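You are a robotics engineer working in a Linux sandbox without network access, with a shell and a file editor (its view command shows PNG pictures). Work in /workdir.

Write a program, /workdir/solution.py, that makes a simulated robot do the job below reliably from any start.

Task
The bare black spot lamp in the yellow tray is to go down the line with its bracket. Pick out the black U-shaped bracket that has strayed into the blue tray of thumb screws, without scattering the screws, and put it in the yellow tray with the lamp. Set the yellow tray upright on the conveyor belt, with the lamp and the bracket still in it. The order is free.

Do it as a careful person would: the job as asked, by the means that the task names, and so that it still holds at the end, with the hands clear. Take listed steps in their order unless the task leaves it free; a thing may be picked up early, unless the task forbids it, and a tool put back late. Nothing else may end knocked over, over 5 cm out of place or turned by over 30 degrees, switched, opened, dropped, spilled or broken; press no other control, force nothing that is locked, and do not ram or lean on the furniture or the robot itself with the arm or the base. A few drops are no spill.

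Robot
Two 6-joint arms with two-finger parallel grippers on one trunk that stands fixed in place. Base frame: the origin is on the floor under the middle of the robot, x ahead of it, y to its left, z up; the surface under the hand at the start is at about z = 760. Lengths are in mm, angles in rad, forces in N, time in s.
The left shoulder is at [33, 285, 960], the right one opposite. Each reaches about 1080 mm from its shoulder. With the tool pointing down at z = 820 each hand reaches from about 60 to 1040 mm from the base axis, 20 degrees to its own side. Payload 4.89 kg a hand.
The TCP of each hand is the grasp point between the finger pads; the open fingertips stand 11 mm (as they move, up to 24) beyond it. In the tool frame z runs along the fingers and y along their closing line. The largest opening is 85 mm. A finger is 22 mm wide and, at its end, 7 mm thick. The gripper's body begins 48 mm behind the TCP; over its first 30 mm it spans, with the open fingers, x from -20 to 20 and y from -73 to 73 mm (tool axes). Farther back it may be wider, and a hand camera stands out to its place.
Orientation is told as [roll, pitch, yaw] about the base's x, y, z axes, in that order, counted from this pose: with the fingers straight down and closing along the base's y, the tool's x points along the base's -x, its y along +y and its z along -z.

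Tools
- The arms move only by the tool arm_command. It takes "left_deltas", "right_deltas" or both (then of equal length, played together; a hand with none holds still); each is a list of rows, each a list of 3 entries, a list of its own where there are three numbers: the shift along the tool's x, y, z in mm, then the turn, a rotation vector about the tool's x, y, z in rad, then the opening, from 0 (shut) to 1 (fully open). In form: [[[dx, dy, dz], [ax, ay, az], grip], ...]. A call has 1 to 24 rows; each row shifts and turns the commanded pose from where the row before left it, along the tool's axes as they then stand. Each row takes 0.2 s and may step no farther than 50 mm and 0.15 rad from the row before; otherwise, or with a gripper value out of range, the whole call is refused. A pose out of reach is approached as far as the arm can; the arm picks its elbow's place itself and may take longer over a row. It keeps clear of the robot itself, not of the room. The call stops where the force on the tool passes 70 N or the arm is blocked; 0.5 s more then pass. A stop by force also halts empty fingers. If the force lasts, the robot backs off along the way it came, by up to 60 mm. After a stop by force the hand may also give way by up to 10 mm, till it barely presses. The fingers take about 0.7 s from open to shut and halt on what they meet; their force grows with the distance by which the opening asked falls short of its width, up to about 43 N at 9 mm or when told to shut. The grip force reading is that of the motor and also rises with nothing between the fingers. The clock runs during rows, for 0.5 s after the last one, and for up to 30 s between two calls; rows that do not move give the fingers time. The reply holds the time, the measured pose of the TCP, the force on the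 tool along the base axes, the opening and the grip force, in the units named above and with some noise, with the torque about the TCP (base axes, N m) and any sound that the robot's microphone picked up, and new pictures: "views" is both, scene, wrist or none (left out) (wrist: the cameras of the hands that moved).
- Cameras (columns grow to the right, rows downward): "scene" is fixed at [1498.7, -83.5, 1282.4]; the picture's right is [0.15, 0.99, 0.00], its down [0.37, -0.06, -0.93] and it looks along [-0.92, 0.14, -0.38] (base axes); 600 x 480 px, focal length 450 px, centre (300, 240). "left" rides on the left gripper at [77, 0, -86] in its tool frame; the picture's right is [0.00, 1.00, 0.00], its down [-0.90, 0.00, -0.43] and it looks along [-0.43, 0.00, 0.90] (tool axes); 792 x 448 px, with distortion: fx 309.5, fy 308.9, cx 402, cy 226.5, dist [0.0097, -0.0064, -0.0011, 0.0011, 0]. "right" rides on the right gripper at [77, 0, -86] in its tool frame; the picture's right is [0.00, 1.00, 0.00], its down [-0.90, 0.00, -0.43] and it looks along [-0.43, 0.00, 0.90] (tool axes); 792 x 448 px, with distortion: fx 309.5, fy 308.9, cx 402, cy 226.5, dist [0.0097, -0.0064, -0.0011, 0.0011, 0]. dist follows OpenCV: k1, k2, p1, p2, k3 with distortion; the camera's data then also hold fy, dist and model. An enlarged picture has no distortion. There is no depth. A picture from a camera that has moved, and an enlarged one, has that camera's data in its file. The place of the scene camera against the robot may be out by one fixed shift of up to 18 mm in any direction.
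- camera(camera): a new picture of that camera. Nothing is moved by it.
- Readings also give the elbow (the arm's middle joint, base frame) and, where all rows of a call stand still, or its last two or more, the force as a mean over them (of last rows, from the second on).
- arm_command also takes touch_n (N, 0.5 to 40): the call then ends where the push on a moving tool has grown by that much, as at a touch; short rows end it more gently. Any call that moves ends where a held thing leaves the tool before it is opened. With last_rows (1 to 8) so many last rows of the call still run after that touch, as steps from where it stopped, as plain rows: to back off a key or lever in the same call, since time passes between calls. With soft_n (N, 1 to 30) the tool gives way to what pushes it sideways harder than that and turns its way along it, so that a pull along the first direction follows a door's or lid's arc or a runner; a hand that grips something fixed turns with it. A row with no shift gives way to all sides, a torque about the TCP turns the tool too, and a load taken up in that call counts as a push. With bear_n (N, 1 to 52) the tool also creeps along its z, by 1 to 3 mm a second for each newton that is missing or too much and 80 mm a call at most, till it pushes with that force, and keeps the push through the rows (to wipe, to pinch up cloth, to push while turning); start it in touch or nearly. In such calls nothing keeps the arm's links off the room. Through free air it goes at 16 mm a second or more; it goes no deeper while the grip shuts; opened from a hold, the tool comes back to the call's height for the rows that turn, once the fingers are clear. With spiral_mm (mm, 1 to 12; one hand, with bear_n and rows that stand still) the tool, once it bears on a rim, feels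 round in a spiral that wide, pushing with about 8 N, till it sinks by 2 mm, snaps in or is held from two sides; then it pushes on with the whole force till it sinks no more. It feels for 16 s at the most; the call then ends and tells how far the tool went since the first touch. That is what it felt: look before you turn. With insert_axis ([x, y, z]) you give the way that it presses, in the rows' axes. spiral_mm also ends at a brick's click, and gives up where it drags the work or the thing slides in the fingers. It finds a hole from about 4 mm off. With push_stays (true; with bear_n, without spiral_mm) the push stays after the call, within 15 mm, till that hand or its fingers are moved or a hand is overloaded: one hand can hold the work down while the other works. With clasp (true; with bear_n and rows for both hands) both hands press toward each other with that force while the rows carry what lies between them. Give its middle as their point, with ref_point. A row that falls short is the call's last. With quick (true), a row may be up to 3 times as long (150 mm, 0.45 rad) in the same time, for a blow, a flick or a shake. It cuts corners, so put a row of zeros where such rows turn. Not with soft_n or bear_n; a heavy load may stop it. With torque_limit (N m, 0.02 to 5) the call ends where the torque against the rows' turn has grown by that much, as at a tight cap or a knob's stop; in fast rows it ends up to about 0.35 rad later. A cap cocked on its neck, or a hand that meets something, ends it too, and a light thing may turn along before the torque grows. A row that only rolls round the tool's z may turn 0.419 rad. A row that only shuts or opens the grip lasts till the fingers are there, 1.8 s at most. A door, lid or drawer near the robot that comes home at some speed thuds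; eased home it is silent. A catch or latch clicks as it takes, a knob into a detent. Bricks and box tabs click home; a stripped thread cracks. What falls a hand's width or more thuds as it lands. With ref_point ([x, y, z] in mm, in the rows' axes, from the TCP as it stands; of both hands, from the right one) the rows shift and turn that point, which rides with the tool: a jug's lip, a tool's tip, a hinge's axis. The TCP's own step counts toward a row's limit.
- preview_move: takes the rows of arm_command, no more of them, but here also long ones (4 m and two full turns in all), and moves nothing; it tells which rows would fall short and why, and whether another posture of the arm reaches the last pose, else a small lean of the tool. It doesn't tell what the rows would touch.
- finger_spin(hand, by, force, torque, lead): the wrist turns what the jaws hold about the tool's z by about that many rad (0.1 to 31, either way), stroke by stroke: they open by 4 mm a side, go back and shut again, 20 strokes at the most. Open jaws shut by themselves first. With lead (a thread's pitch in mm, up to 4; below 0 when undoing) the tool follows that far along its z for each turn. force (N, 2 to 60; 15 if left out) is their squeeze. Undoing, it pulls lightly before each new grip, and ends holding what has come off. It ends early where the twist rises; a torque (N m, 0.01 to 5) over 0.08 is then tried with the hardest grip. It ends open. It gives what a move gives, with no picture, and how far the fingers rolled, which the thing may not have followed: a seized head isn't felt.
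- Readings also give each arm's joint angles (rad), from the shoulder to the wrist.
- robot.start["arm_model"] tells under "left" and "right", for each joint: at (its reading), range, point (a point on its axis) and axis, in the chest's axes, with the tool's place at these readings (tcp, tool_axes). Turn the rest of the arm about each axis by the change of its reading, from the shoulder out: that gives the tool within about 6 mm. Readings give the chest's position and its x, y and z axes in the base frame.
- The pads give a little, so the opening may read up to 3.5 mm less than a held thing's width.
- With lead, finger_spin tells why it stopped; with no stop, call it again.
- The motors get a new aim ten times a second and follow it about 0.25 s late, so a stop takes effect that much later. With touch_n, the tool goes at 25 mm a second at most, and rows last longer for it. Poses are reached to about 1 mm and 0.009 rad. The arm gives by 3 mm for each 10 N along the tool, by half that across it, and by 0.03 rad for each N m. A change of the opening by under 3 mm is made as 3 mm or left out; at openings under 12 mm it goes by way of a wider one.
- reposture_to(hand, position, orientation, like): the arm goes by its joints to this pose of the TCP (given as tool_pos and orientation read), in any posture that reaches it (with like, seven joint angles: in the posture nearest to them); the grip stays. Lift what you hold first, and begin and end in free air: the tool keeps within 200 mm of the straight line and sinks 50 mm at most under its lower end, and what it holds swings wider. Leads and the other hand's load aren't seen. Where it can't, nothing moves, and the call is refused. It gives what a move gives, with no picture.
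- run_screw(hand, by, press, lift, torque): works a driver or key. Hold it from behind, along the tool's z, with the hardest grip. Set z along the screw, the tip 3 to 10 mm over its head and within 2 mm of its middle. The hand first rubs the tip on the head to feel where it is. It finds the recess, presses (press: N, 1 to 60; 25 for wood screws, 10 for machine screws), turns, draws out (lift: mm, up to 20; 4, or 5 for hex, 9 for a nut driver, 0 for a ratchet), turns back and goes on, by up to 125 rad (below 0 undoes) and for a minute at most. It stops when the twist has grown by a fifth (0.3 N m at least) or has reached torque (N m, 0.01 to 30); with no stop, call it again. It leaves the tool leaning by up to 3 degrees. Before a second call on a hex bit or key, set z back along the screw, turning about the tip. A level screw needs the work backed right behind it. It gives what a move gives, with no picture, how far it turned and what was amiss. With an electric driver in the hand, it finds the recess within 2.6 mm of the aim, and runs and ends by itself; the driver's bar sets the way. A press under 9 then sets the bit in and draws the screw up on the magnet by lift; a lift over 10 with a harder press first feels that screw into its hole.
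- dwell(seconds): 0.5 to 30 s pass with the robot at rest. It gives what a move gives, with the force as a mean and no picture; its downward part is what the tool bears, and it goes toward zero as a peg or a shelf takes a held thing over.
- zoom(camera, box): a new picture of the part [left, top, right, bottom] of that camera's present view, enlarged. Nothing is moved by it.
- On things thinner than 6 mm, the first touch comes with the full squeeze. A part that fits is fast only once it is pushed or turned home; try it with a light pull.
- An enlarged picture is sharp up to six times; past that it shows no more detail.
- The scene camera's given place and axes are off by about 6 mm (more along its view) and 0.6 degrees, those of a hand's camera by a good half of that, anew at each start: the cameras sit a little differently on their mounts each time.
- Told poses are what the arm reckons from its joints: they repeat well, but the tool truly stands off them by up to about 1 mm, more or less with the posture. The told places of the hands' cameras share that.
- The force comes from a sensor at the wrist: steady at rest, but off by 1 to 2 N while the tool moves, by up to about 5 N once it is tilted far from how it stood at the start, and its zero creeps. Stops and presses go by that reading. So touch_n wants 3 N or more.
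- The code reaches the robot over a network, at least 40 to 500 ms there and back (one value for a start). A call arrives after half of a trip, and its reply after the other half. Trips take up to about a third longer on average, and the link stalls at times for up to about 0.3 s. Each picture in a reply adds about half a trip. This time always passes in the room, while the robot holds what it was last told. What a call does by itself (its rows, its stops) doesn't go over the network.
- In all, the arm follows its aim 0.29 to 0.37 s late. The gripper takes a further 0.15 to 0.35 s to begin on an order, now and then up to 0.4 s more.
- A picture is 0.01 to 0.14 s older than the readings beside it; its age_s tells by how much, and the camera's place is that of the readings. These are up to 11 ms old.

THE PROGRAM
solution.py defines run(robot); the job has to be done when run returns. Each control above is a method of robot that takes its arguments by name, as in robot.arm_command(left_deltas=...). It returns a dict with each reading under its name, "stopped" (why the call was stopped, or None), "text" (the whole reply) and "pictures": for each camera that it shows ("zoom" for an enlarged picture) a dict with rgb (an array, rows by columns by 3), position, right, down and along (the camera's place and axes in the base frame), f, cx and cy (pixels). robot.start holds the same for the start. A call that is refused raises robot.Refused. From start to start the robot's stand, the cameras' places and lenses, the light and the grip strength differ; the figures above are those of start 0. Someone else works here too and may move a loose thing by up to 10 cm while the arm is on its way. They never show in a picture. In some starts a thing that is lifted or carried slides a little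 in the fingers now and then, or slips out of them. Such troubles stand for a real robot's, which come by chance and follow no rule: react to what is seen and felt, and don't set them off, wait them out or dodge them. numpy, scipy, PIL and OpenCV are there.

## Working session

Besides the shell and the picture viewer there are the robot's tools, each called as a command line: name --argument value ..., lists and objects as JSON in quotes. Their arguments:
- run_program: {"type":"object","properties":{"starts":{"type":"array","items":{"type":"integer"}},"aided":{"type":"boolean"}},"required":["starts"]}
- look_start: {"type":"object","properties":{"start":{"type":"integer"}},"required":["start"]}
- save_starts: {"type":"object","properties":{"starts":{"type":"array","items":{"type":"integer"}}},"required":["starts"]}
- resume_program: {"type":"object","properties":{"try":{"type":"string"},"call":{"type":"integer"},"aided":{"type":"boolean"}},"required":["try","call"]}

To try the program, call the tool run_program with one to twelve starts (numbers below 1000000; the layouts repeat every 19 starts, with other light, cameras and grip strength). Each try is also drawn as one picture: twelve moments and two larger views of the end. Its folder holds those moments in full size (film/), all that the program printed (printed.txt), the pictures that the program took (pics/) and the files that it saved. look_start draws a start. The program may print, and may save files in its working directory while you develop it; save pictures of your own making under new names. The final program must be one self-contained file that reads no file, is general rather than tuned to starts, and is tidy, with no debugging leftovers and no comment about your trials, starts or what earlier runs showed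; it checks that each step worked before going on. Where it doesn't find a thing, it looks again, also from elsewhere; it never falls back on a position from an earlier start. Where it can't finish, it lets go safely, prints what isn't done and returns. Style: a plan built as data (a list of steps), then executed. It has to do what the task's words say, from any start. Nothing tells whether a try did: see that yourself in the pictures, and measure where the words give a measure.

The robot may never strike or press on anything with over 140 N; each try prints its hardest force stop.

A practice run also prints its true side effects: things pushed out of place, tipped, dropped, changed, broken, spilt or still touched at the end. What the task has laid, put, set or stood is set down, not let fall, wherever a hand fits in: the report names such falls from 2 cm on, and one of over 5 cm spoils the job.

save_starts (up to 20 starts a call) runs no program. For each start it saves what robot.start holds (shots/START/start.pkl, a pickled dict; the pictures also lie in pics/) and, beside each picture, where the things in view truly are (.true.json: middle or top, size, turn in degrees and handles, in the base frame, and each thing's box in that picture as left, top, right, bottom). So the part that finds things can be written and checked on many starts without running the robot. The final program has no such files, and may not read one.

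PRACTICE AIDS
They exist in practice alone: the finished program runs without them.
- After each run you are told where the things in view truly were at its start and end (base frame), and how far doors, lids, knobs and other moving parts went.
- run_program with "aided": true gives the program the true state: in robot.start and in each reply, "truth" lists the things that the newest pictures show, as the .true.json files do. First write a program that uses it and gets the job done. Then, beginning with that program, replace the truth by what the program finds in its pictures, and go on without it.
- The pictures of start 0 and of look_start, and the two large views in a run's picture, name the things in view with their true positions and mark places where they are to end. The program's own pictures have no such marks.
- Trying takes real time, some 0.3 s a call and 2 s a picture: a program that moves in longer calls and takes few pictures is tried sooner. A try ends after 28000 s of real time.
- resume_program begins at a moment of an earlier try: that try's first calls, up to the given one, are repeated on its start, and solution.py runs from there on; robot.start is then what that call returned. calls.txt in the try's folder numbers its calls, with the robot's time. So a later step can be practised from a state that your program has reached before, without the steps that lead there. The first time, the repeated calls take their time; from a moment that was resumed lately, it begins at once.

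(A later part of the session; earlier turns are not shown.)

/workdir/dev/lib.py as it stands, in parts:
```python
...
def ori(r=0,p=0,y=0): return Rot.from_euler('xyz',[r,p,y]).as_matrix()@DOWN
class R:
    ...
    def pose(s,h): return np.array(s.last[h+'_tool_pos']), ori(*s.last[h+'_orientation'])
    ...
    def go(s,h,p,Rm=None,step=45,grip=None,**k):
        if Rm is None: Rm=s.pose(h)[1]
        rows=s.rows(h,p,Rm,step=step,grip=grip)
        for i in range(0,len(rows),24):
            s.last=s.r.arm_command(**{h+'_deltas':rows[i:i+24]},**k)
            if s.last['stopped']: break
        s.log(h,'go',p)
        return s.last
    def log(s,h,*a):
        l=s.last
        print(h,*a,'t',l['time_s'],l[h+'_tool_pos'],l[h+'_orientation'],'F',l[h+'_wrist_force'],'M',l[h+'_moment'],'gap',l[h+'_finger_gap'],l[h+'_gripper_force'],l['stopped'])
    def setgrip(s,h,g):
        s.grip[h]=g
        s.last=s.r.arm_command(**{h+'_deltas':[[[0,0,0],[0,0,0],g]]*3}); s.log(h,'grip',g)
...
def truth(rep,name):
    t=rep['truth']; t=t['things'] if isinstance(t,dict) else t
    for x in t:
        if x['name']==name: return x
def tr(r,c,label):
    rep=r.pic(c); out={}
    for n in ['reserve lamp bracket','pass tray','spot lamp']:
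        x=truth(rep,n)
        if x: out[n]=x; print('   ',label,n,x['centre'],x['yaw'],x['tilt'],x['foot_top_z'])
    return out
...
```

View /workdir/runs/004_start0/film.png

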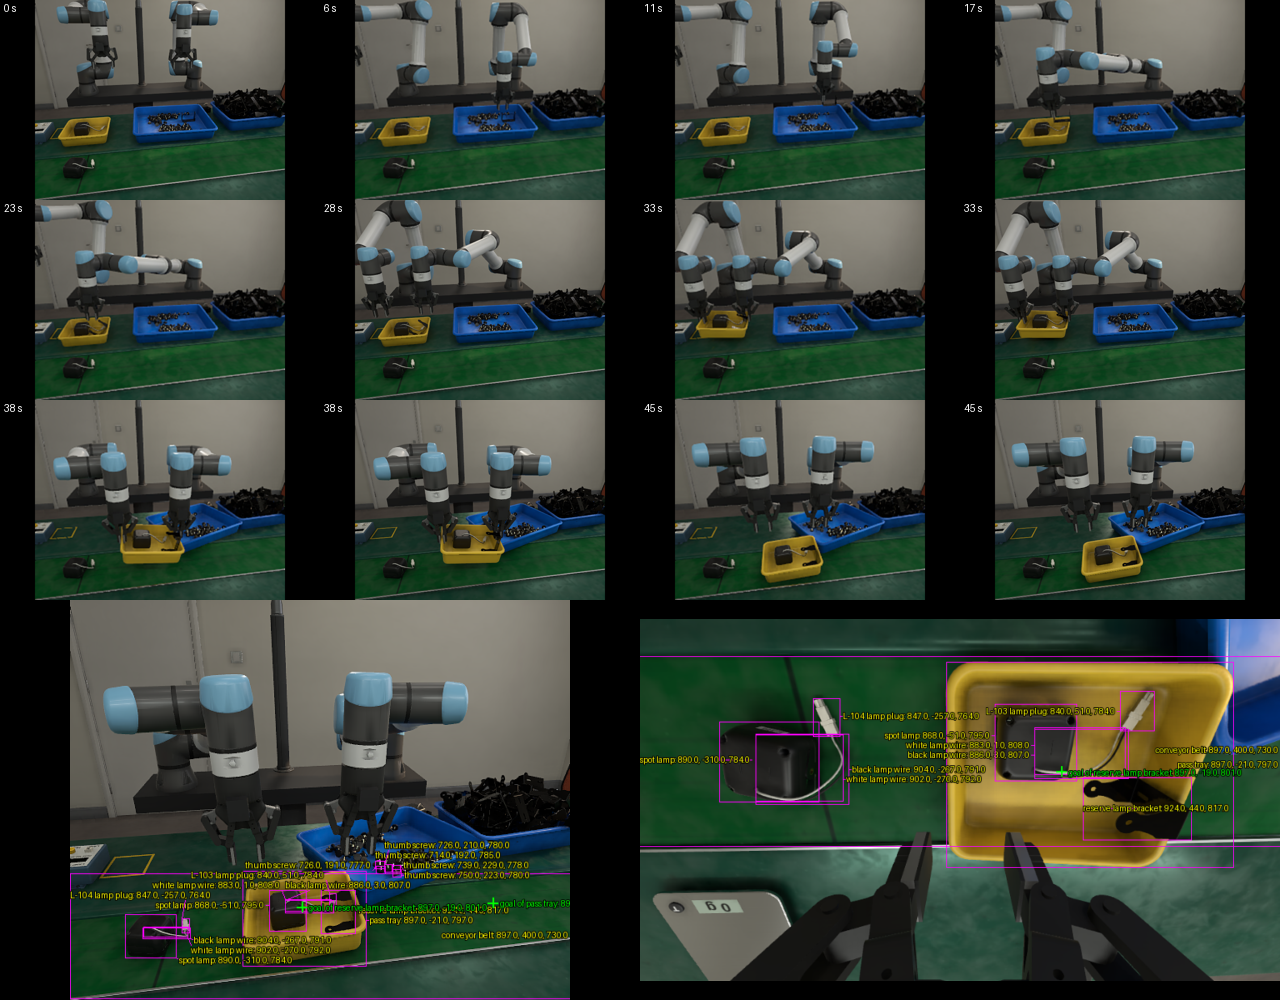

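```bash
cd /workdir; sed -i "s/print(h,\*a,'t'/print(h,*[np.round(x).tolist() if isinstance(x,list) else x for x in a],'t'/" dev/lib.py; cat dev/lib.py > solution.py; cat >> solution.py <<'E'
def run(robot):
    r=R(robot); h='right'
    B=np.array(truth(robot.start,'reserve lamp bracket')['centre']); T=np.array(truth(robot.start,'pass tray')['centre']); belt=truth(robot.start,'conveyor belt')['centre']
    r.go('left',[450,600,1150],ori())
    r.go(h,[B[0],B[1]-37,900],ori(),grip=0.45)
    r.go(h,[B[0],B[1]-37,810],ori(),step=15)
    r.setgrip(h,0); tr(r,h,'shut')
    r.go(h,[B[0],B[1]-37,910],ori(),step=20); tr(r,h,'lifted')
    r.go(h,[T[0]+42,T[1]-37,910],ori(),step=40); tr(r,h,'carried')
    r.go(h,[T[0]+42,T[1]-37,820],ori(),step=20)
    r.go(h,[T[0]+42,T[1]-37,805],ori(),step=2,touch_n=3); tr(r,h,'set')
    r.setgrip(h,0.35)
    r.go(h,[T[0]+42,T[1]-37,920],ori(),step=25); tr(r,h,'released')
    for name,p,Rm in [('near',[T[0]-90,T[1]-10,812],ori(0,0,np.pi/2)),('near tilt',[T[0]-90,T[1]-10,812],ori(0.12,0,np.pi/2)),('right',[T[0]-10,T[1]-105,812],ori(0,0,0)),('right tilt',[T[0]-10,T[1]-105,812],ori(0.12,0,0))]:
        print(name)
        p=np.array(p); up=-Rm[:,2]
        r.go(h,p+up*70,Rm,grip=0.35); r.go(h,p,Rm,step=15)
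        r.setgrip(h,0); tr(r,h,'shut')
        r.go(h,p+[0,0,60],Rm,step=10); r.last=robot.dwell(seconds=3); r.log(h); tr(r,h,'up')
        r.go(h,p+[0,0,0],Rm,step=8); r.setgrip(h,0.35); r.go(h,p+up*70,Rm,step=20); tr(r,h,'released')
E
```

```text
(no output)
```

run_program --starts '[0]' --aided true

```text
start 0: the program ran to its end; ended at 93 s after 59 calls; force stops 0; side effects: none; picture: runs/005_start0/film.png
truly, at the start (base frame, mm): reserve lamp bracket middle [560.0, 230.0, 792.0], turned -90.0 degrees; pass tray middle [630.0, -318.0, 787.0], turned -90.0 degrees; conveyor belt middle [897.0, 400.0, 730.0], turned -90.0 degrees; thumb screw middle [505.0, 153.0, 777.0], turned 44.0 degrees; thumb screw middle [512.0, 169.0, 782.0], turned 152.0 degrees; thumb screw middle [513.0, 119.0, 780.0], turned -32.0 degrees; thumb screw middle [522.0, 150.0, 772.0], turned -97.0 degrees; thumb screw middle [492.0, 166.0, 779.0], turned 90.0 degrees; thumb screw middle [489.0, 193.0, 771.0], turned 129.0 degrees; thumb screw middle [506.0, 132.0, 772.0], turned -107.0 degrees; thumb screw middle [491.0, 230.0, 771.0], turned 144.0 degrees; thumb screw middle [499.0, 107.0, 776.0], turned -12.0 degrees; thumb screw middle [491.0, 246.0, 774.0], turned 36.0 degrees; thumb screw middle [523.0, 165.0, 772.0], turned 57.0 degrees; thumb screw middle [503.0, 174.0, 772.0], turned 109.0 degrees; thumb screw middle [488.0, 154.0, 775.0], turned -160.0 degrees
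truly, at the end (base frame, mm): reserve lamp bracket middle [694.0, -313.0, 792.0], turned -90.0 degrees; pass tray middle [628.0, -316.0, 787.0], turned -90.0 degrees; conveyor belt middle [897.0, 400.0, 730.0], turned -90.0 degrees; spot lamp middle [646.0, -346.0, 788.0], turned -85.0 degrees; test button middle [580.0, -577.0, 816.0], slid to -0.0 (shut 0.0, open 4.0); white lamp wire middle [655.0, -293.0, 796.0]; black lamp wire middle [658.0, -291.0, 795.0]; tester power switch middle [580.0, -620.0, 819.0], turned to 0.0 degrees (shut 0.0, open 90.0); L-103 lamp plug middle [608.0, -251.0, 768.0], turned 77.0 degrees; L-105 lamp plug middle [835.0, -524.0, 764.0], turned 128.0 degrees; lamp bracket middle [532.0, 669.0, 900.0], turned 85.0 degrees; lamp bracket middle [504.0, 651.0, 896.0], turned 83.0 degrees; lamp bracket middle [561.0, 523.0, 899.0], turned -68.0 degrees; lamp bracket middle [531.0, 526.0, 893.0], turned -144.0 degrees; white lamp wire middle [893.0, -510.0, 792.0]; black lamp wire middle [894.0, -506.0, 791.0]
truly, parts that move: test button slides from 0 (shut) to 4 (open) mm: -0 at the start, -0 to -0 on the way, -0 at the end; tester power switch turns from 0 (shut) to 90 (open) degrees: 0 at the start, 0 to 0 on the way, 0 at the end
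 [626.0, -321.0, 830.0] -90.0 10 [785.0, 876.0]
    up spot lamp [645.0, -351.0, 836.0] -85.0 10 [806.0, 866.0]
right go [ 620. -423.  812.] t 72.5 [620.6, -424.2, 814.7] [0.035, -0.003, 0.002] F [0.2, -5.0, 4.8] M [1.03, 0.1, 0.02] gap 9.6 42.9 None
right grip 0.35 t 75.0 [620.8, -424.0, 816.1] [0.059, 0.0, 0.001] F [0.4, -0.2, 0.2] M [0.03, 0.04, 0.01] gap 29.3 0.0 None
right go [ 620. -423.  882.] t 76.5 [619.3, -421.8, 877.1] [0.005, -0.002, 0.002] F [-0.1, -0.3, -0.6] M [0.04, -0.02, -0.01] gap 29.3 0.0 None
    released reserve lamp bracket [695.0, -317.0, 792.0] -90.0 0 [764.0, 820.0]
    released pass tray [628.0, -319.0, 787.0] -90.0 0 [760.0, 815.0]
    released spot lamp [646.0, -349.0, 788.0] -85.0 0 [764.0, 812.0]
right tilt
right go [ 620.         -431.37985451  881.49660451] t 77.5 [620.1, -431.3, 882.7] [0.119, -0.002, -0.005] F [0.2, -0.2, -0.1] M [0.03, 0.04, 0.0] gap 29.6 0.0 None
right go [ 620. -423.  812.] t 79.2 [619.9, -423.2, 811.5] [0.119, -0.002, 0.004] F [-0.3, -0.7, 0.7] M [0.08, -0.04, 0.01] gap 29.3 0.0 None
right grip 0 t 81.1 [620.0, -423.3, 811.4] [0.129, -0.002, 0.002] F [0.0, -0.7, 0.7] M [0.35, -0.03, -0.07] gap 8.4 42.9 None
    shut reserve lamp bracket [695.0, -314.0, 792.0] -90.0 0 [764.0, 821.0]
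    shut pass tray [628.0, -317.0, 788.0] -90.0 0 [760.0, 815.0]
    shut spot lamp [646.0, -347.0, 788.0] -85.0 0 [764.0, 812.0]
right go [ 620. -423.  872.] t 83.3 [619.9, -422.4, 872.2] [0.112, 0.0, 0.003] F [-0.6, -0.8, -2.7] M [-0.14, -0.02, -0.02] gap 8.4 43.0 None
right t 86.9 [619.9, -422.5, 872.2] [0.112, 0.002, 0.003] F [-0.7, -0.8, -3.2] M [-0.13, -0.03, -0.03] gap 8.4 42.8 None
    up reserve lamp bracket [694.0, -313.0, 849.0] -90.0 2 [820.0, 879.0]
    up pass tray [627.0, -317.0, 845.0] -90.0 2 [813.0, 877.0]
    up spot lamp [645.0, -347.0, 846.0] -85.0 2 [821.0, 872.0]
right go [ 620. -423.  812.] t 89.3 [620.0, -423.0, 812.6] [0.134, -0.002, 0.001] F [0.1, -1.3, 0.6] M [0.2, 0.15, 0.04] gap 8.4 42.6 None
right grip 0.35 t 91.0 [620.3, -422.6, 811.7] [0.117, 0.002, 0.002] F [0.3, -0.6, 1.2] M [0.06, 0.03, 0.01] gap 29.9 0.1 None
right go [ 620.         -431.37985451  881.49660451] t 92.5 [619.4, -431.5, 881.7] [0.122, -0.003, -0.005] F [-0.1, -0.4, -0.6] M [0.07, 0.0, -0.01] gap 29.9 0.1 None
    released reserve lamp bracket [694.0, -313.0, 792.0] -90.0 0 [764.0, 820.0]
    released pass tray [628.0, -316.0, 787.0] -90.0 0 [760.0, 815.0]
    released spot lamp [646.0, -346.0, 788.0] -85.0 0 [764.0, 812.0]
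```

```bash
cd /workdir; cut -c1-200 runs/005_start0/printed.txt | grep -v "spot lamp" | head -48
```

```text
left go [450, 600, 1150] t 2.8 [450.2, 600.1, 1150.2] [-0.003, -0.002, 0.0] F [-0.3, 0.3, -0.3] M [-0.04, -0.08, -0.01] gap 85.3 0.1 None
right go [560.0, 193.0, 900.0] t 5.9 [559.4, 192.8, 899.4] [-0.003, 0.002, 0.0] F [0.1, -0.2, 0.0] M [0.05, 0.01, 0.01] gap 38.3 0.1 None
right go [560.0, 193.0, 810.0] t 7.8 [560.8, 192.8, 810.1] [-0.002, 0.002, -0.001] F [0.3, 0.0, 0.4] M [0.0, 0.04, 0.02] gap 38.3 0.0 None
right grip 0 t 9.7 [560.8, 192.8, 810.1] [0.0, 0.002, -0.002] F [0.2, 0.2, 0.5] M [0.0, 0.03, 0.02] gap 1.2 36.0 None
    shut reserve lamp bracket [560.0, 230.0, 792.0] -90.0 0 [764.0, 821.0]
    shut pass tray [630.0, -318.0, 787.0] -90.0 0 [760.0, 815.0]
right go [560.0, 193.0, 910.0] t 11.5 [559.4, 192.8, 909.7] [-0.002, 0.0, 0.0] F [0.1, 0.2, -1.3] M [-0.04, 0.0, -0.02] gap 1.2 35.6 None
    lifted reserve lamp bracket [559.0, 230.0, 892.0] -90.0 0 [863.0, 920.0]
    lifted pass tray [630.0, -318.0, 787.0] -90.0 0 [760.0, 815.0]
right go [672.0, -355.0, 910.0] t 15.1 [672.6, -355.1, 908.8] [0.005, -0.002, 0.0] F [-0.1, 0.0, -0.7] M [-0.03, -0.02, -0.01] gap 1.2 35.3 None
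    carried reserve lamp bracket [672.0, -317.0, 891.0] -90.0 0 [863.0, 919.0]
    carried pass tray [630.0, -318.0, 787.0] -90.0 0 [760.0, 815.0]
right go [672.0, -355.0, 820.0] t 16.9 [672.1, -354.8, 819.6] [0.003, -0.002, 0.0] F [0.3, 0.1, -0.1] M [-0.03, 0.03, 0.01] gap 1.2 36.0 None
right go [672.0, -355.0, 805.0] t 19.1 [672.8, -354.2, 810.0] [0.0, 0.0, 0.0] F [-0.2, 0.2, 0.9] M [0.01, -0.04, 0.01] gap 1.2 36.2 stopped in row 8 (right hand): the force on the tool changed by as m
    set reserve lamp bracket [672.0, -316.0, 792.0] -90.0 0 [764.0, 821.0]
    set pass tray [630.0, -318.0, 787.0] -90.0 0 [760.0, 815.0]
right grip 0.35 t 20.9 [671.7, -354.0, 810.1] [0.0, 0.0, 0.0] F [0.3, 0.4, 0.3] M [-0.06, 0.04, 0.01] gap 29.9 0.0 None
right go [672.0, -355.0, 920.0] t 22.6 [672.3, -354.9, 920.5] [0.0, 0.0, 0.0] F [0.2, 0.0, -0.4] M [0.01, 0.03, -0.02] gap 29.9 0.0 None
    released reserve lamp bracket [671.0, -316.0, 792.0] -90.0 0 [764.0, 820.0]
    released pass tray [630.0, -318.0, 787.0] -90.0 0 [760.0, 815.0]
near
right go [ 540. -328.  882.] t 25.8 [539.8, -327.9, 881.4] [-0.005, 0.002, 1.569] F [0.1, -0.4, 0.2] M [0.06, 0.0, 0.0] gap 29.9 0.0 None
right go [ 540. -328.  812.] t 27.5 [540.2, -328.3, 811.6] [0.002, 0.002, 1.578] F [0.0, 0.0, 1.6] M [0.01, 0.03, 0.0] gap 29.9 0.1 None
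right grip 0 t 29.4 [540.5, -328.4, 812.8] [-0.021, 0.0, 1.574] F [0.3, -0.6, 2.7] M [0.04, -0.74, -0.09] gap 10.4 42.5 None
    shut reserve lamp bracket [671.0, -316.0, 793.0] -90.0 0 [764.0, 821.0]
    shut pass tray [629.0, -318.0, 788.0] -90.0 0 [760.0, 816.0]
right go [ 540. -328.  872.] t 31.4 [540.6, -328.0, 871.6] [0.025, -0.004, 1.572] F [0.3, -0.1, -2.6] M [0.02, 0.25, -0.01] gap 8.4 43.1 None
right t 34.9 [540.7, -328.1, 871.6] [0.025, -0.004, 1.572] F [0.5, 0.2, -2.8] M [-0.01, 0.28, -0.02] gap 8.4 42.5 None
    up reserve lamp bracket [668.0, -316.0, 830.0] -90.0 10 [800.0, 861.0]
    up pass tray [626.0, -317.0, 833.0] -90.0 10 [789.0, 877.0]
right go [ 540. -328.  812.] t 37.3 [539.9, -328.1, 815.1] [-0.039, 0.005, 1.573] F [-4.9, -0.7, 6.0] M [0.16, -0.98, 0.01] gap 9.6 42.4 None
right grip 0.35 t 40.0 [540.4, -327.9, 817.9] [-0.086, 0.004, 1.571] F [0.1, -0.1, -0.8] M [0.01, 0.0, 0.0] gap 29.9 0.0 None
right go [ 540. -328.  882.] t 41.5 [540.1, -327.8, 875.6] [-0.004, 0.0, 1.571] F [-0.5, 0.1, 0.5] M [-0.01, -0.05, -0.02] gap 29.9 0.1 None
    released reserve lamp bracket [671.0, -316.0, 792.0] -90.0 0 [764.0, 820.0]
    released pass tray [628.0, -317.0, 787.0] -90.0 0 [760.0, 815.0]
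near tilt
right go [ 548.37985451 -328.          881.49660451] t 42.5 [548.2, -327.9, 881.1] [0.12, 0.0, 1.571] F [0.4, -0.2, 0.1] M [0.03, 0.06, -0.01] gap 29.9 0.1 None
right go [ 540. -328.  812.] t 44.1 [539.9, -328.0, 812.7] [0.12, -0.002, 1.571] F [0.3, 0.0, 0.9] M [0.0, 0.03, 0.0] gap 29.9 0.1 None
right grip 0 t 45.8 [540.2, -327.8, 813.8] [0.103, -0.002, 1.571] F [0.5, -0.8, 2.8] M [0.08, -0.57, -0.02] gap 12.5 42.7 None
    shut reserve lamp bracket [670.0, -315.0, 792.0] -90.0 0 [764.0, 821.0]
    shut pass tray [627.0, -317.0, 788.0] -90.0 0 [760.0, 816.0]
right go [ 540. -328.  872.] t 47.9 [540.1, -328.2, 870.3] [0.145, 0.007, 1.571] F [0.1, 0.0, -2.1] M [0.02, 0.28, -0.01] gap 8.4 43.1 None
right t 51.4 [540.2, -328.2, 870.4] [0.143, 0.007, 1.571] F [0.6, 0.0, -2.4] M [0.02, 0.35, -0.02] gap 8.4 42.6 None
    up reserve lamp bracket [685.0, -316.0, 805.0] -90.0 17 [774.0, 837.0]
    up pass tray [620.0, -318.0, 820.0] -90.0 17 [766.0, 875.0]
right go [ 540. -328.  812.] t 53.8 [540.8, -327.5, 815.7] [0.083, 0.0, 1.567] F [-5.1, 0.3, 7.1] M [-0.12, -0.91, -0.04] gap 11.6 43.1 None
right grip 0.35 t 56.1 [540.6, -327.4, 817.4] [0.053, -0.002, 1.566] F [0.1, -0.2, 0.4] M [0.02, 0.0, 0.0] gap 29.9 0.2 None
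right go [ 548.37985451 -328.          881.49660451] t 57.6 [548.4, -328.5, 876.0] [0.115, -0.002, 1.574] F [0.3, 0.0, 0.2] M [0.02, 0.03, -0.01] gap 29.9 0.2 None
```

```bash
cd /workdir; cat dev/lib.py > solution.py; cat >> solution.py <<'E'
import sys
def run(robot):
    old=sys.stdout; sys.stdout=open('log.txt','w')
    try: run2(robot)
    finally: sys.stdout.close(); sys.stdout=old
def lost(r): return r.last['stopped'] and 'left the tool' in r.last['stopped']
def run2(robot):
    r=R(robot); h='right'
    belt=truth(robot.start,'conveyor belt')['centre']
    r.go('left',[420,620,1150],ori())
    r.go(h,[520,-80,1150],ori()); t=tr(r,h,'survey')
    B=np.array(t['reserve lamp bracket']['centre']); T=np.array(t['pass tray']['centre'])
    r.go(h,[780,-120,1080],ori()); tr(r,h,'belt')
    r.go(h,[B[0]+20,B[1]-80,980],ori()); b=tr(r,h,'look')['reserve lamp bracket']
    for k in range(4):
        B=np.array(b['centre']); a=(np.radians(b['yaw'])+np.pi)%np.pi-np.pi/2
        Rm=ori(0,0,a); G=B-37*Rm[:,1]
        r.go(h,[G[0],G[1],880],Rm,grip=0.45); b=tr(r,h,'above')['reserve lamp bracket']
        if np.linalg.norm(b['centre']-B)>4: continue
        r.go(h,[G[0],G[1],B[2]+18],Rm,step=15); b=tr(r,h,'down')['reserve lamp bracket']
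        if np.linalg.norm(b['centre']-B)>4: r.go(h,[G[0],G[1],880],Rm); continue
        break
    r.setgrip(h,0)
    r.go(h,[G[0],G[1],895],Rm,step=20); t=tr(r,h,'lifted')
    if lost(r): r.go(h,[G[0],G[1],980],Rm,grip=1); tr(r,h,'LOST'); return
    r.go(h,[T[0]+42,T[1]-37,895],ori(),step=40)
    if lost(r): r.go(h,r.pose(h)[0]+[0,0,100],grip=1); tr(r,h,'LOST'); return
    t=tr(r,h,'carried'); T=np.array(t['pass tray']['centre']); a=np.radians(t['pass tray']['yaw']+90); Rz=Rot.from_euler('z',a).as_matrix()
    P=T+Rz@[42,-37,0]
    r.go(h,[P[0],P[1],825],ori(0,0,a),step=20)
    r.go(h,[P[0],P[1],800],ori(0,0,a),step=3,touch_n=3); tr(r,h,'set')
    r.setgrip(h,0.35)
    r.go(h,[P[0],P[1],870],step=25)
    r.go(h,[T[0]+20,T[1]-30,960],ori(),grip=1); t=tr(r,h,'released')['pass tray']
    for k in range(4):
        T=np.array(t['centre']); a=np.radians(t['yaw']+90); Rz=Rot.from_euler('z',a).as_matrix()
        Rm=ori(0.15,0,a); p=T+Rz@[-10,-105,25]; up=-Rm[:,2]
        r.go(h,p+up*70,Rm,grip=0.4); t=tr(r,h,'above')['pass tray']
        if np.linalg.norm(t['centre']-T)>4: continue
        r.go(h,p,Rm,step=15); t=tr(r,h,'down')['pass tray']
        if np.linalg.norm(t['centre']-T)>4: r.go(h,p+up*70,Rm); continue
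        break
    r.setgrip(h,0)
    Q=np.array([belt[0]-10,belt[1]-450-105,812]); Rq=ori(0.15,0,0)
    for nm,w,Rw,st in [('up',p+[0,0,90],Rm,15),('mid',(p+Q)/2+[0,0,90],Rq,20),('over',Q+[0,0,90],Rq,20),('low',Q+[0,0,15],Rq,15)]:
        r.go(h,w,Rw,step=st); L=lost(r); tr(r,h,nm)
        if L: r.go(h,r.pose(h)[0]+[0,0,100],grip=.5); tr(r,h,'LOST'); return
    r.go(h,Q-[0,0,10],Rq,step=3,touch_n=4); tr(r,h,'set')
    r.setgrip(h,0.4); r.go(h,Q-Rq[:,2]*70,Rq,step=20); r.go(h,[Q[0]-30,Q[1]+50,980],ori(),grip=1); tr(r,h,'end')
E
```

```text
(no output)
```

run_program --starts '[1,2,3,4,5,6,7,8]' --aided true

```text
start 1: the program ran to its end; ended at 60 s after 42 calls; force stops 0; side effects: screw was pushed out of place; lamp was pushed out of place; tray was pushed out of place; picture: runs/006_start1/film.png
truly, at the start (base frame, mm): reserve lamp bracket middle [510.0, 180.0, 792.0], turned -90.0 degrees; pass tray middle [580.0, -368.0, 787.0], turned -90.0 degrees; conveyor belt middle [847.0, 350.0, 730.0], turned -90.0 degrees; lamp bracket middle [520.0, 393.0, 847.0], turned -40.0 degrees; lamp bracket middle [469.0, 370.0, 862.0], turned 140.0 degrees; lamp bracket middle [597.0, 424.0, 866.0], turned -32.0 degrees; lamp bracket middle [572.0, 428.0, 859.0], turned 117.0 degrees; lamp bracket middle [606.0, 421.0, 882.0], turned -136.0 degrees; lamp bracket middle [474.0, 398.0, 855.0], turned -135.0 degrees; lamp bracket middle [511.0, 473.0, 899.0], turned -68.0 degrees; lamp bracket middle [603.0, 419.0, 854.0], turned 73.0 degrees; white lamp wire middle [564.0, -348.0, 796.0]; thumb screw middle [558.0, 152.0, 777.0], turned -24.0 degrees; thumb screw middle [441.0, 196.0, 774.0], turned 36.0 degrees; lamp bracket middle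 [507.0, 389.0, 810.0], turned 154.0 degrees; black lamp wire middle [567.0, -346.0, 795.0]
truly, at the end (base frame, mm): reserve lamp bracket middle [851.0, -59.0, 793.0], turned -65.0 degrees; pass tray middle [803.0, -115.0, 794.0], turned -65.0 degrees; conveyor belt middle [847.0, 350.0, 730.0], turned -90.0 degrees; spot lamp middle [795.0, -54.0, 793.0], turned -64.0 degrees; white lamp wire middle [776.0, -31.0, 797.0]; black lamp wire middle [777.0, -30.0, 795.0]; L-103 lamp plug middle [715.0, -61.0, 786.0], turned 134.0 degrees; lamp bracket middle [482.0, 620.0, 900.0], turned 85.0 degrees; black lamp wire middle [854.0, -317.0, 791.0]; white lamp wire middle [852.0, -320.0, 792.0]; L-104 lamp plug middle [797.0, -307.0, 764.0], turned 104.0 degrees; lamp bracket middle [453.0, 600.0, 895.0], turned 82.0 degrees; lamp bracket middle [495.0, 644.0, 874.0], turned -100.0 degrees; spot lamp middle [840.0, -360.0, 784.0], turned -104.0 degrees; lamp bracket middle [465.0, 567.0, 860.0], turned -23.0 degrees; lamp bracket middle [455.0, 612.0, 841.0], turned -44.0 degrees
truly, parts that move: test button slides from 0 (shut) to 4 (open) mm: -0 at the start, -0 to -0 on the way, -0 at the end; tester power switch turns from 0 (shut) to 90 (open) degrees: 0 at the start, 0 to 0 on the way, 0 at the end

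start 2: the program ran to its end; ended at 65 s after 42 calls; force stops 0; side effects: none; picture: runs/006_start2/film.png
truly, at the start (base frame, mm): reserve lamp bracket middle [510.0, 230.0, 792.0], turned -90.0 degrees; pass tray middle [580.0, -318.0, 787.0], turned -90.0 degrees; conveyor belt middle [847.0, 400.0, 730.0], turned -90.0 degrees; white lamp wire middle [564.0, -298.0, 796.0]; black lamp wire middle [567.0, -296.0, 795.0]; lamp bracket middle [597.0, 474.0, 866.0], turned -32.0 degrees; lamp bracket middle [606.0, 471.0, 882.0], turned -136.0 degrees; L-103 lamp plug middle [521.0, -250.0, 768.0], turned 70.0 degrees; lamp bracket middle [520.0, 443.0, 847.0], turned -40.0 degrees; spot lamp middle [550.0, -350.0, 788.0], turned -90.0 degrees; lamp bracket middle [572.0, 478.0, 859.0], turned 117.0 degrees; lamp bracket middle [603.0, 469.0, 854.0], turned 73.0 degrees; lamp bracket middle [469.0, 420.0, 862.0], turned 140.0 degrees; lamp bracket middle [603.0, 489.0, 865.0], turned -110.0 degrees; lamp bracket middle [511.0, 523.0, 899.0], turned -68.0 degrees; thumb screw middle [648.0, 257.0, 774.0], turned 47.0 degrees
truly, at the end (base frame, mm): reserve lamp bracket middle [890.0, -48.0, 792.0], turned -90.0 degrees; pass tray middle [846.0, -48.0, 787.0], turned -90.0 degrees; conveyor belt middle [847.0, 400.0, 730.0], turned -90.0 degrees; spot lamp middle [816.0, -80.0, 788.0], turned -90.0 degrees; white lamp wire middle [829.0, -28.0, 796.0]; black lamp wire middle [832.0, -25.0, 795.0]; L-103 lamp plug middle [785.0, 20.0, 768.0], turned 70.0 degrees; black lamp wire middle [854.0, -267.0, 791.0]; white lamp wire middle [852.0, -270.0, 792.0]; lamp bracket middle [482.0, 669.0, 900.0], turned 85.0 degrees; L-104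 lamp plug middle [797.0, -257.0, 764.0], turned 104.0 degrees; lamp bracket middle [454.0, 651.0, 896.0], turned 83.0 degrees; lamp bracket middle [511.0, 523.0, 899.0], turned -68.0 degrees; spot lamp middle [840.0, -310.0, 784.0], turned -104.0 degrees; lamp bracket middle [481.0, 526.0, 893.0], turned -144.0 degrees; lamp bracket middle [496.0, 693.0, 874.0], turned -99.0 degrees
truly, parts that move: test button slides from 0 (shut) to 4 (open) mm: -0 at the start, -0 to -0 on the way, -0 at the end; tester power switch turns from 0 (shut) to 90 (open) degrees: 0 at the start, 0 to 0 on the way, 0 at the end

start 3: the program ran to its end; ended at 50 s after 42 calls; force stops 0; side effects: tray was pushed out of place; picture: runs/006_start3/film.png
truly, at the start (base frame, mm): reserve lamp bracket middle [560.0, 230.0, 792.0], turned -90.0 degrees; pass tray middle [630.0, -318.0, 787.0], turned -90.0 degrees; conveyor belt middle [897.0, 400.0, 730.0], turned -90.0 degrees; thumb screw middle [505.0, 153.0, 777.0], turned 44.0 degrees; thumb screw middle [512.0, 169.0, 782.0], turned 152.0 degrees; thumb screw middle [513.0, 119.0, 780.0], turned -32.0 degrees; thumb screw middle [522.0, 150.0, 772.0], turned -97.0 degrees; thumb screw middle [492.0, 166.0, 779.0], turned 90.0 degrees; thumb screw middle [506.0, 132.0, 772.0], turned -107.0 degrees; thumb screw middle [489.0, 193.0, 771.0], turned 129.0 degrees; thumb screw middle [499.0, 107.0, 776.0], turned -12.0 degrees; thumb screw middle [491.0, 230.0, 771.0], turned 144.0 degrees; thumb screw middle [511.0, 88.0, 779.0], turned 164.0 degrees; thumb screw middle [523.0, 165.0, 772.0], turned 57.0 degrees; thumb screw middle [503.0, 174.0, 772.0], turned 109.0 degrees; thumb screw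 middle [486.0, 133.0, 774.0], turned -103.0 degrees
truly, at the end (base frame, mm): reserve lamp bracket middle [942.0, -27.0, 792.0], turned -90.0 degrees; pass tray middle [897.0, -49.0, 787.0], turned -90.0 degrees; conveyor belt middle [897.0, 400.0, 730.0], turned -90.0 degrees; spot lamp middle [891.0, 3.0, 788.0], turned -87.0 degrees; white lamp wire middle [905.0, 37.0, 792.0]; black lamp wire middle [907.0, 38.0, 790.0]; L-103 lamp plug middle [850.0, 41.0, 773.0], turned 97.0 degrees; black lamp wire middle [904.0, -267.0, 791.0]; white lamp wire middle [902.0, -270.0, 792.0]; L-104 lamp plug middle [847.0, -257.0, 764.0], turned 104.0 degrees; spot lamp middle [890.0, -310.0, 784.0], turned -104.0 degrees; lamp bracket middle [561.0, 523.0, 899.0], turned -68.0 degrees; lamp bracket middle [531.0, 526.0, 893.0], turned -144.0 degrees; lamp bracket middle [504.0, 561.0, 865.0], turned 152.0 degrees; lamp bracket middle [500.0, 553.0, 837.0], turned -106.0 degrees; lamp bracket middle [554.0, 613.0, 845.0], turned 24.0 degrees
truly, parts that move: test button slides from 0 (shut) to 4 (open) mm: -0 at the start, -0 to -0 on the way, -0 at the end; tester power switch turns from 0 (shut) to 90 (open) degrees: 0 at the start, 0 to 0 on the way, 0 at the end

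start 4: the program ran to its end; ended at 60 s after 42 calls; force stops 0; side effects: bracket was pushed out of place; bracket was pushed out of place; bracket was pushed out of place; bracket was pushed out of place; tray was pushed out of place; bracket was pushed out of place; picture: runs/006_start4/film.png
truly, at the start (base frame, mm): reserve lamp bracket middle [510.0, 180.0, 792.0], turned -90.0 degrees; pass tray middle [580.0, -368.0, 787.0], turned -90.0 degrees; conveyor belt middle [847.0, 350.0, 730.0], turned -90.0 degrees; black lamp wire middle [567.0, -346.0, 795.0]; white lamp wire middle [564.0, -348.0, 796.0]; thumb screw middle [648.0, 207.0, 774.0], turned 47.0 degrees; lamp bracket middle [597.0, 424.0, 866.0], turned -32.0 degrees; thumb screw middle [609.0, 162.0, 777.0], turned 105.0 degrees; thumb screw middle [650.0, 168.0, 775.0], turned 117.0 degrees; thumb screw middle [579.0, 159.0, 771.0], turned 111.0 degrees; thumb screw middle [641.0, 168.0, 774.0], turned 110.0 degrees; thumb screw middle [625.0, 152.0, 774.0], turned 133.0 degrees; thumb screw middle [673.0, 225.0, 771.0], turned 91.0 degrees; thumb screw middle [590.0, 153.0, 774.0], turned -129.0 degrees; lamp bracket middle [520.0, 393.0, 847.0], turned -40.0 degrees; thumb screw middle [558.0, 152.0, 777.0], turned -24.0 degrees
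truly, at the end (base frame, mm): reserve lamp bracket middle [890.0, -39.0, 792.0], turned -92.0 degrees; pass tray middle [849.0, -96.0, 787.0], turned -91.0 degrees; conveyor belt middle [847.0, 350.0, 730.0], turned -90.0 degrees; spot lamp middle [844.0, -42.0, 789.0], turned -64.0 degrees; white lamp wire middle [850.0, -7.0, 792.0]; black lamp wire middle [853.0, -6.0, 790.0]; black lamp wire middle [854.0, -317.0, 791.0]; white lamp wire middle [852.0, -320.0, 792.0]; lamp bracket middle [468.0, 648.0, 899.0], turned 88.0 degrees; L-103 lamp plug middle [797.0, -5.0, 775.0], turned 102.0 degrees; L-104 lamp plug middle [797.0, -307.0, 764.0], turned 104.0 degrees; spot lamp middle [840.0, -360.0, 784.0], turned -104.0 degrees; lamp bracket middle [480.0, 671.0, 872.0], turned -97.0 degrees; lamp bracket middle [502.0, 498.0, 898.0], turned -65.0 degrees; lamp bracket middle [453.0, 592.0, 859.0], turned -22.0 degrees; lamp bracket middle [474.0, 500.0, 893.0], turned -141.0 degrees
truly, parts that move: test button slides from 0 (shut) to 4 (open) mm: -0 at the start, -0 to -0 on the way, -0 at the end; tester power switch turns from 0 (shut) to 90 (open) degrees: 0 at the start, 0 to 0 on the way, 0 at the end

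start 5: the program ran to its end; ended at 57 s after 42 calls; force stops 0; side effects: none; picture: runs/006_start5/film.png
truly, at the start (base frame, mm): reserve lamp bracket middle [510.0, 230.0, 792.0], turned -90.0 degrees; pass tray middle [580.0, -318.0, 787.0], turned -90.0 degrees; conveyor belt middle [847.0, 400.0, 730.0], turned -90.0 degrees; white lamp wire middle [564.0, -298.0, 796.0]; black lamp wire middle [567.0, -296.0, 795.0]; spot lamp middle [550.0, -350.0, 788.0], turned -90.0 degrees; L-103 lamp plug middle [521.0, -250.0, 768.0], turned 70.0 degrees; lamp bracket middle [520.0, 443.0, 847.0], turned -40.0 degrees; lamp bracket middle [469.0, 420.0, 862.0], turned 140.0 degrees; thumb screw middle [558.0, 202.0, 777.0], turned -24.0 degrees; thumb screw middle [462.0, 169.0, 782.0], turned 152.0 degrees; thumb screw middle [455.0, 153.0, 777.0], turned 44.0 degrees; thumb screw middle [579.0, 209.0, 771.0], turned 111.0 degrees; thumb screw middle [472.0, 150.0, 772.0], turned -97.0 degrees; thumb screw middle [463.0, 119.0, 780.0], turned -32.0 degrees; thumb screw middle [570.0, 157.0, 771.0], turned 33.0 degrees
truly, at the end (base frame, mm): reserve lamp bracket middle [887.0, -49.0, 792.0], turned -90.0 degrees; pass tray middle [846.0, -49.0, 787.0], turned -90.0 degrees; conveyor belt middle [847.0, 400.0, 730.0], turned -90.0 degrees; spot lamp middle [815.0, -81.0, 788.0], turned -90.0 degrees; white lamp wire middle [828.0, -29.0, 796.0]; black lamp wire middle [832.0, -26.0, 795.0]; L-103 lamp plug middle [785.0, 20.0, 768.0], turned 68.0 degrees; black lamp wire middle [854.0, -267.0, 791.0]; white lamp wire middle [852.0, -270.0, 792.0]; L-104 lamp plug middle [797.0, -257.0, 764.0], turned 104.0 degrees; lamp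 bracket middle [454.0, 651.0, 896.0], turned 83.0 degrees; lamp bracket middle [511.0, 523.0, 899.0], turned -68.0 degrees; spot lamp middle [840.0, -310.0, 784.0], turned -104.0 degrees; lamp bracket middle [481.0, 526.0, 893.0], turned -144.0 degrees; lamp bracket middle [465.0, 616.0, 860.0], turned -24.0 degrees; lamp bracket middle [563.0, 596.0, 876.0], turned -159.0 degrees
truly, parts that move: test button slides from 0 (shut) to 4 (open) mm: -0 at the start, -0 to -0 on the way, -0 at the end; tester power switch turns from 0 (shut) to 90 (open) degrees: 0 at the start, 0 to 0 on the way, 0 at the end

start 6: the program ran to its end; ended at 53 s after 42 calls; force stops 0; side effects: bracket was pushed out of place; bracket was pushed out of place; screw was pushed out of place; tray was pushed out of place; screw was pushed out of place; screw was pushed out of place; picture: runs/006_start6/film.png
truly, at the start (base frame, mm): reserve lamp bracket middle [560.0, 230.0, 792.0], turned -90.0 degrees; pass tray middle [630.0, -318.0, 787.0], turned -90.0 degrees; conveyor belt middle [897.0, 400.0, 730.0], turned -90.0 degrees; white lamp wire middle [614.0, -298.0, 796.0]; black lamp wire middle [617.0, -296.0, 795.0]; spot lamp middle [600.0, -350.0, 788.0], turned -90.0 degrees; L-103 lamp plug middle [571.0, -250.0, 768.0], turned 70.0 degrees; thumb screw middle [505.0, 153.0, 777.0], turned 44.0 degrees; thumb screw middle [513.0, 119.0, 780.0], turned -32.0 degrees; thumb screw middle [512.0, 169.0, 782.0], turned 152.0 degrees; thumb screw middle [522.0, 150.0, 772.0], turned -97.0 degrees; thumb screw middle [511.0, 88.0, 779.0], turned 164.0 degrees; thumb screw middle [499.0, 107.0, 776.0], turned -12.0 degrees; thumb screw middle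 [506.0, 132.0, 772.0], turned -107.0 degrees; thumb screw middle [492.0, 166.0, 779.0], turned 90.0 degrees; thumb screw middle [525.0, 123.0, 776.0], turned -163.0 degrees
truly, at the end (base frame, mm): reserve lamp bracket middle [936.0, 18.0, 792.0], turned -94.0 degrees; pass tray middle [896.0, -38.0, 787.0], turned -91.0 degrees; conveyor belt middle [897.0, 400.0, 730.0], turned -90.0 degrees; spot lamp middle [877.0, 17.0, 788.0], turned -73.0 degrees; white lamp wire middle [890.0, 51.0, 792.0]; black lamp wire middle [892.0, 52.0, 791.0]; black lamp wire middle [904.0, -267.0, 791.0]; white lamp wire middle [902.0, -270.0, 792.0]; L-103 lamp plug middle [837.0, 53.0, 775.0], turned 112.0 degrees; L-104 lamp plug middle [847.0, -257.0, 764.0], turned 104.0 degrees; spot lamp middle [890.0, -310.0, 784.0], turned -104.0 degrees; lamp bracket middle [558.0, 534.0, 898.0], turned -66.0 degrees; lamp bracket middle [529.0, 536.0, 892.0], turned -143.0 degrees; lamp bracket middle [502.0, 572.0, 864.0], turned 149.0 degrees; lamp bracket middle [511.0, 628.0, 859.0], turned -23.0 degrees; lamp bracket middle [500.0, 672.0, 842.0], turned -42.0 degrees
truly, parts that move: test button slides from 0 (shut) to 4 (open) mm: -0 at the start, -0 to -0 on the way, -0 at the end; tester power switch turns from 0 (shut) to 90 (open) degrees: 0 at the start, 0 to 0 on the way, 0 at the end

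start 7: the program ran to its end; ended at 58 s after 42 calls; force stops 0; side effects: none; picture: runs/006_start7/film.png
truly, at the start (base frame, mm): reserve lamp bracket middle [510.0, 180.0, 792.0], turned -90.0 degrees; pass tray middle [580.0, -368.0, 787.0], turned -90.0 degrees; conveyor belt middle [847.0, 350.0, 730.0], turned -90.0 degrees; white lamp wire middle [564.0, -348.0, 796.0]; black lamp wire middle [567.0, -346.0, 795.0]; spot lamp middle [550.0, -400.0, 788.0], turned -90.0 degrees; lamp bracket middle [520.0, 393.0, 847.0], turned -40.0 degrees; lamp bracket middle [469.0, 370.0, 862.0], turned 140.0 degrees; L-103 lamp plug middle [521.0, -300.0, 768.0], turned 70.0 degrees; lamp bracket middle [597.0, 424.0, 866.0], turned -32.0 degrees; thumb screw middle [558.0, 152.0, 777.0], turned -24.0 degrees; lamp bracket middle [606.0, 421.0, 882.0], turned -136.0 degrees; thumb screw middle [579.0, 159.0, 771.0], turned 111.0 degrees; thumb screw middle [462.0, 119.0, 782.0], turned 152.0 degrees; thumb screw middle [570.0, 140.0, 774.0], turned -64.0 degrees; lamp bracket middle [572.0, 428.0, 859.0], turned 117.0 degrees
truly, at the end (base frame, mm): reserve lamp bracket middle [888.0, -99.0, 792.0], turned -90.0 degrees; pass tray middle [847.0, -100.0, 787.0], turned -90.0 degrees; conveyor belt middle [847.0, 350.0, 730.0], turned -90.0 degrees; spot lamp middle [817.0, -132.0, 788.0], turned -90.0 degrees; white lamp wire middle [829.0, -80.0, 796.0]; black lamp wire middle [832.0, -78.0, 795.0]; L-103 lamp plug middle [784.0, -34.0, 768.0], turned 71.0 degrees; lamp bracket middle [482.0, 619.0, 900.0], turned 85.0 degrees; black lamp wire middle [854.0, -317.0, 791.0]; white lamp wire middle [852.0, -320.0, 792.0]; L-104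 lamp plug middle [797.0, -307.0, 764.0], turned 104.0 degrees; lamp bracket middle [454.0, 601.0, 896.0], turned 83.0 degrees; lamp bracket middle [496.0, 643.0, 874.0], turned -99.0 degrees; spot lamp middle [840.0, -360.0, 784.0], turned -104.0 degrees; lamp bracket middle [465.0, 566.0, 860.0], turned -24.0 degrees; lamp bracket middle [456.0, 611.0, 841.0], turned -45.0 degrees
truly, parts that move: test button slides from 0 (shut) to 4 (open) mm: -0 at the start, -0 to -0 on the way, -0 at the end; tester power switch turns from 0 (shut) to 90 (open) degrees: 0 at the start, 0 to 0 on the way, 0 at the end

start 8: the program ran to its end; ended at 52 s after 42 calls; force stops 0; side effects: tray was pushed out of place; picture: runs/006_start8/film.png
truly, at the start (base frame, mm): reserve lamp bracket middle [510.0, 230.0, 792.0], turned -90.0 degrees; pass tray middle [580.0, -318.0, 787.0], turned -90.0 degrees; conveyor belt middle [847.0, 400.0, 730.0], turned -90.0 degrees; lamp bracket middle [606.0, 471.0, 882.0], turned -136.0 degrees; lamp bracket middle [597.0, 474.0, 866.0], turned -32.0 degrees; white lamp wire middle [564.0, -298.0, 796.0]; black lamp wire middle [567.0, -296.0, 795.0]; lamp bracket middle [603.0, 469.0, 854.0], turned 73.0 degrees; lamp bracket middle [603.0, 489.0, 865.0], turned -110.0 degrees; lamp bracket middle [572.0, 478.0, 859.0], turned 117.0 degrees; lamp bracket middle [608.0, 545.0, 880.0], turned 24.0 degrees; spot lamp middle [550.0, -350.0, 788.0], turned -90.0 degrees; lamp bracket middle [520.0, 443.0, 847.0], turned -40.0 degrees; lamp bracket middle [579.0, 554.0, 878.0], turned -171.0 degrees; lamp bracket middle [575.0, 468.0, 805.0], turned -29.0 degrees; lamp bracket middle [602.0, 429.0,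 811.0], turned 1.0 degrees
truly, at the end (base frame, mm): reserve lamp bracket middle [888.0, -39.0, 792.0], turned -87.0 degrees; pass tray middle [847.0, -49.0, 787.0], turned -90.0 degrees; conveyor belt middle [847.0, 400.0, 730.0], turned -90.0 degrees; spot lamp middle [836.0, -3.0, 788.0], turned -102.0 degrees; white lamp wire middle [857.0, 30.0, 793.0]; black lamp wire middle [860.0, 31.0, 791.0]; black lamp wire middle [854.0, -267.0, 791.0]; L-103 lamp plug middle [807.0, 40.0, 773.0], turned 96.0 degrees; white lamp wire middle [852.0, -270.0, 792.0]; lamp bracket middle [482.0, 669.0, 900.0], turned 85.0 degrees; L-104 lamp plug middle [797.0, -257.0, 764.0], turned 104.0 degrees; lamp bracket middle [454.0, 651.0, 896.0], turned 83.0 degrees; lamp bracket middle [511.0, 523.0, 899.0], turned -68.0 degrees; spot lamp middle [840.0, -310.0, 784.0], turned -104.0 degrees; lamp bracket middle [481.0, 526.0, 893.0], turned -144.0 degrees; lamp bracket middle [465.0, 616.0, 860.0], turned -24.0 degrees
truly, parts that move: test button slides from 0 (shut) to 4 (open) mm: -0 at the start, -0 to -0 on the way, -0 at the end; tester power switch turns from 0 (shut) to 90 (open) degrees: 0 at the start, 0 to 0 on the way, 0 at the end
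```

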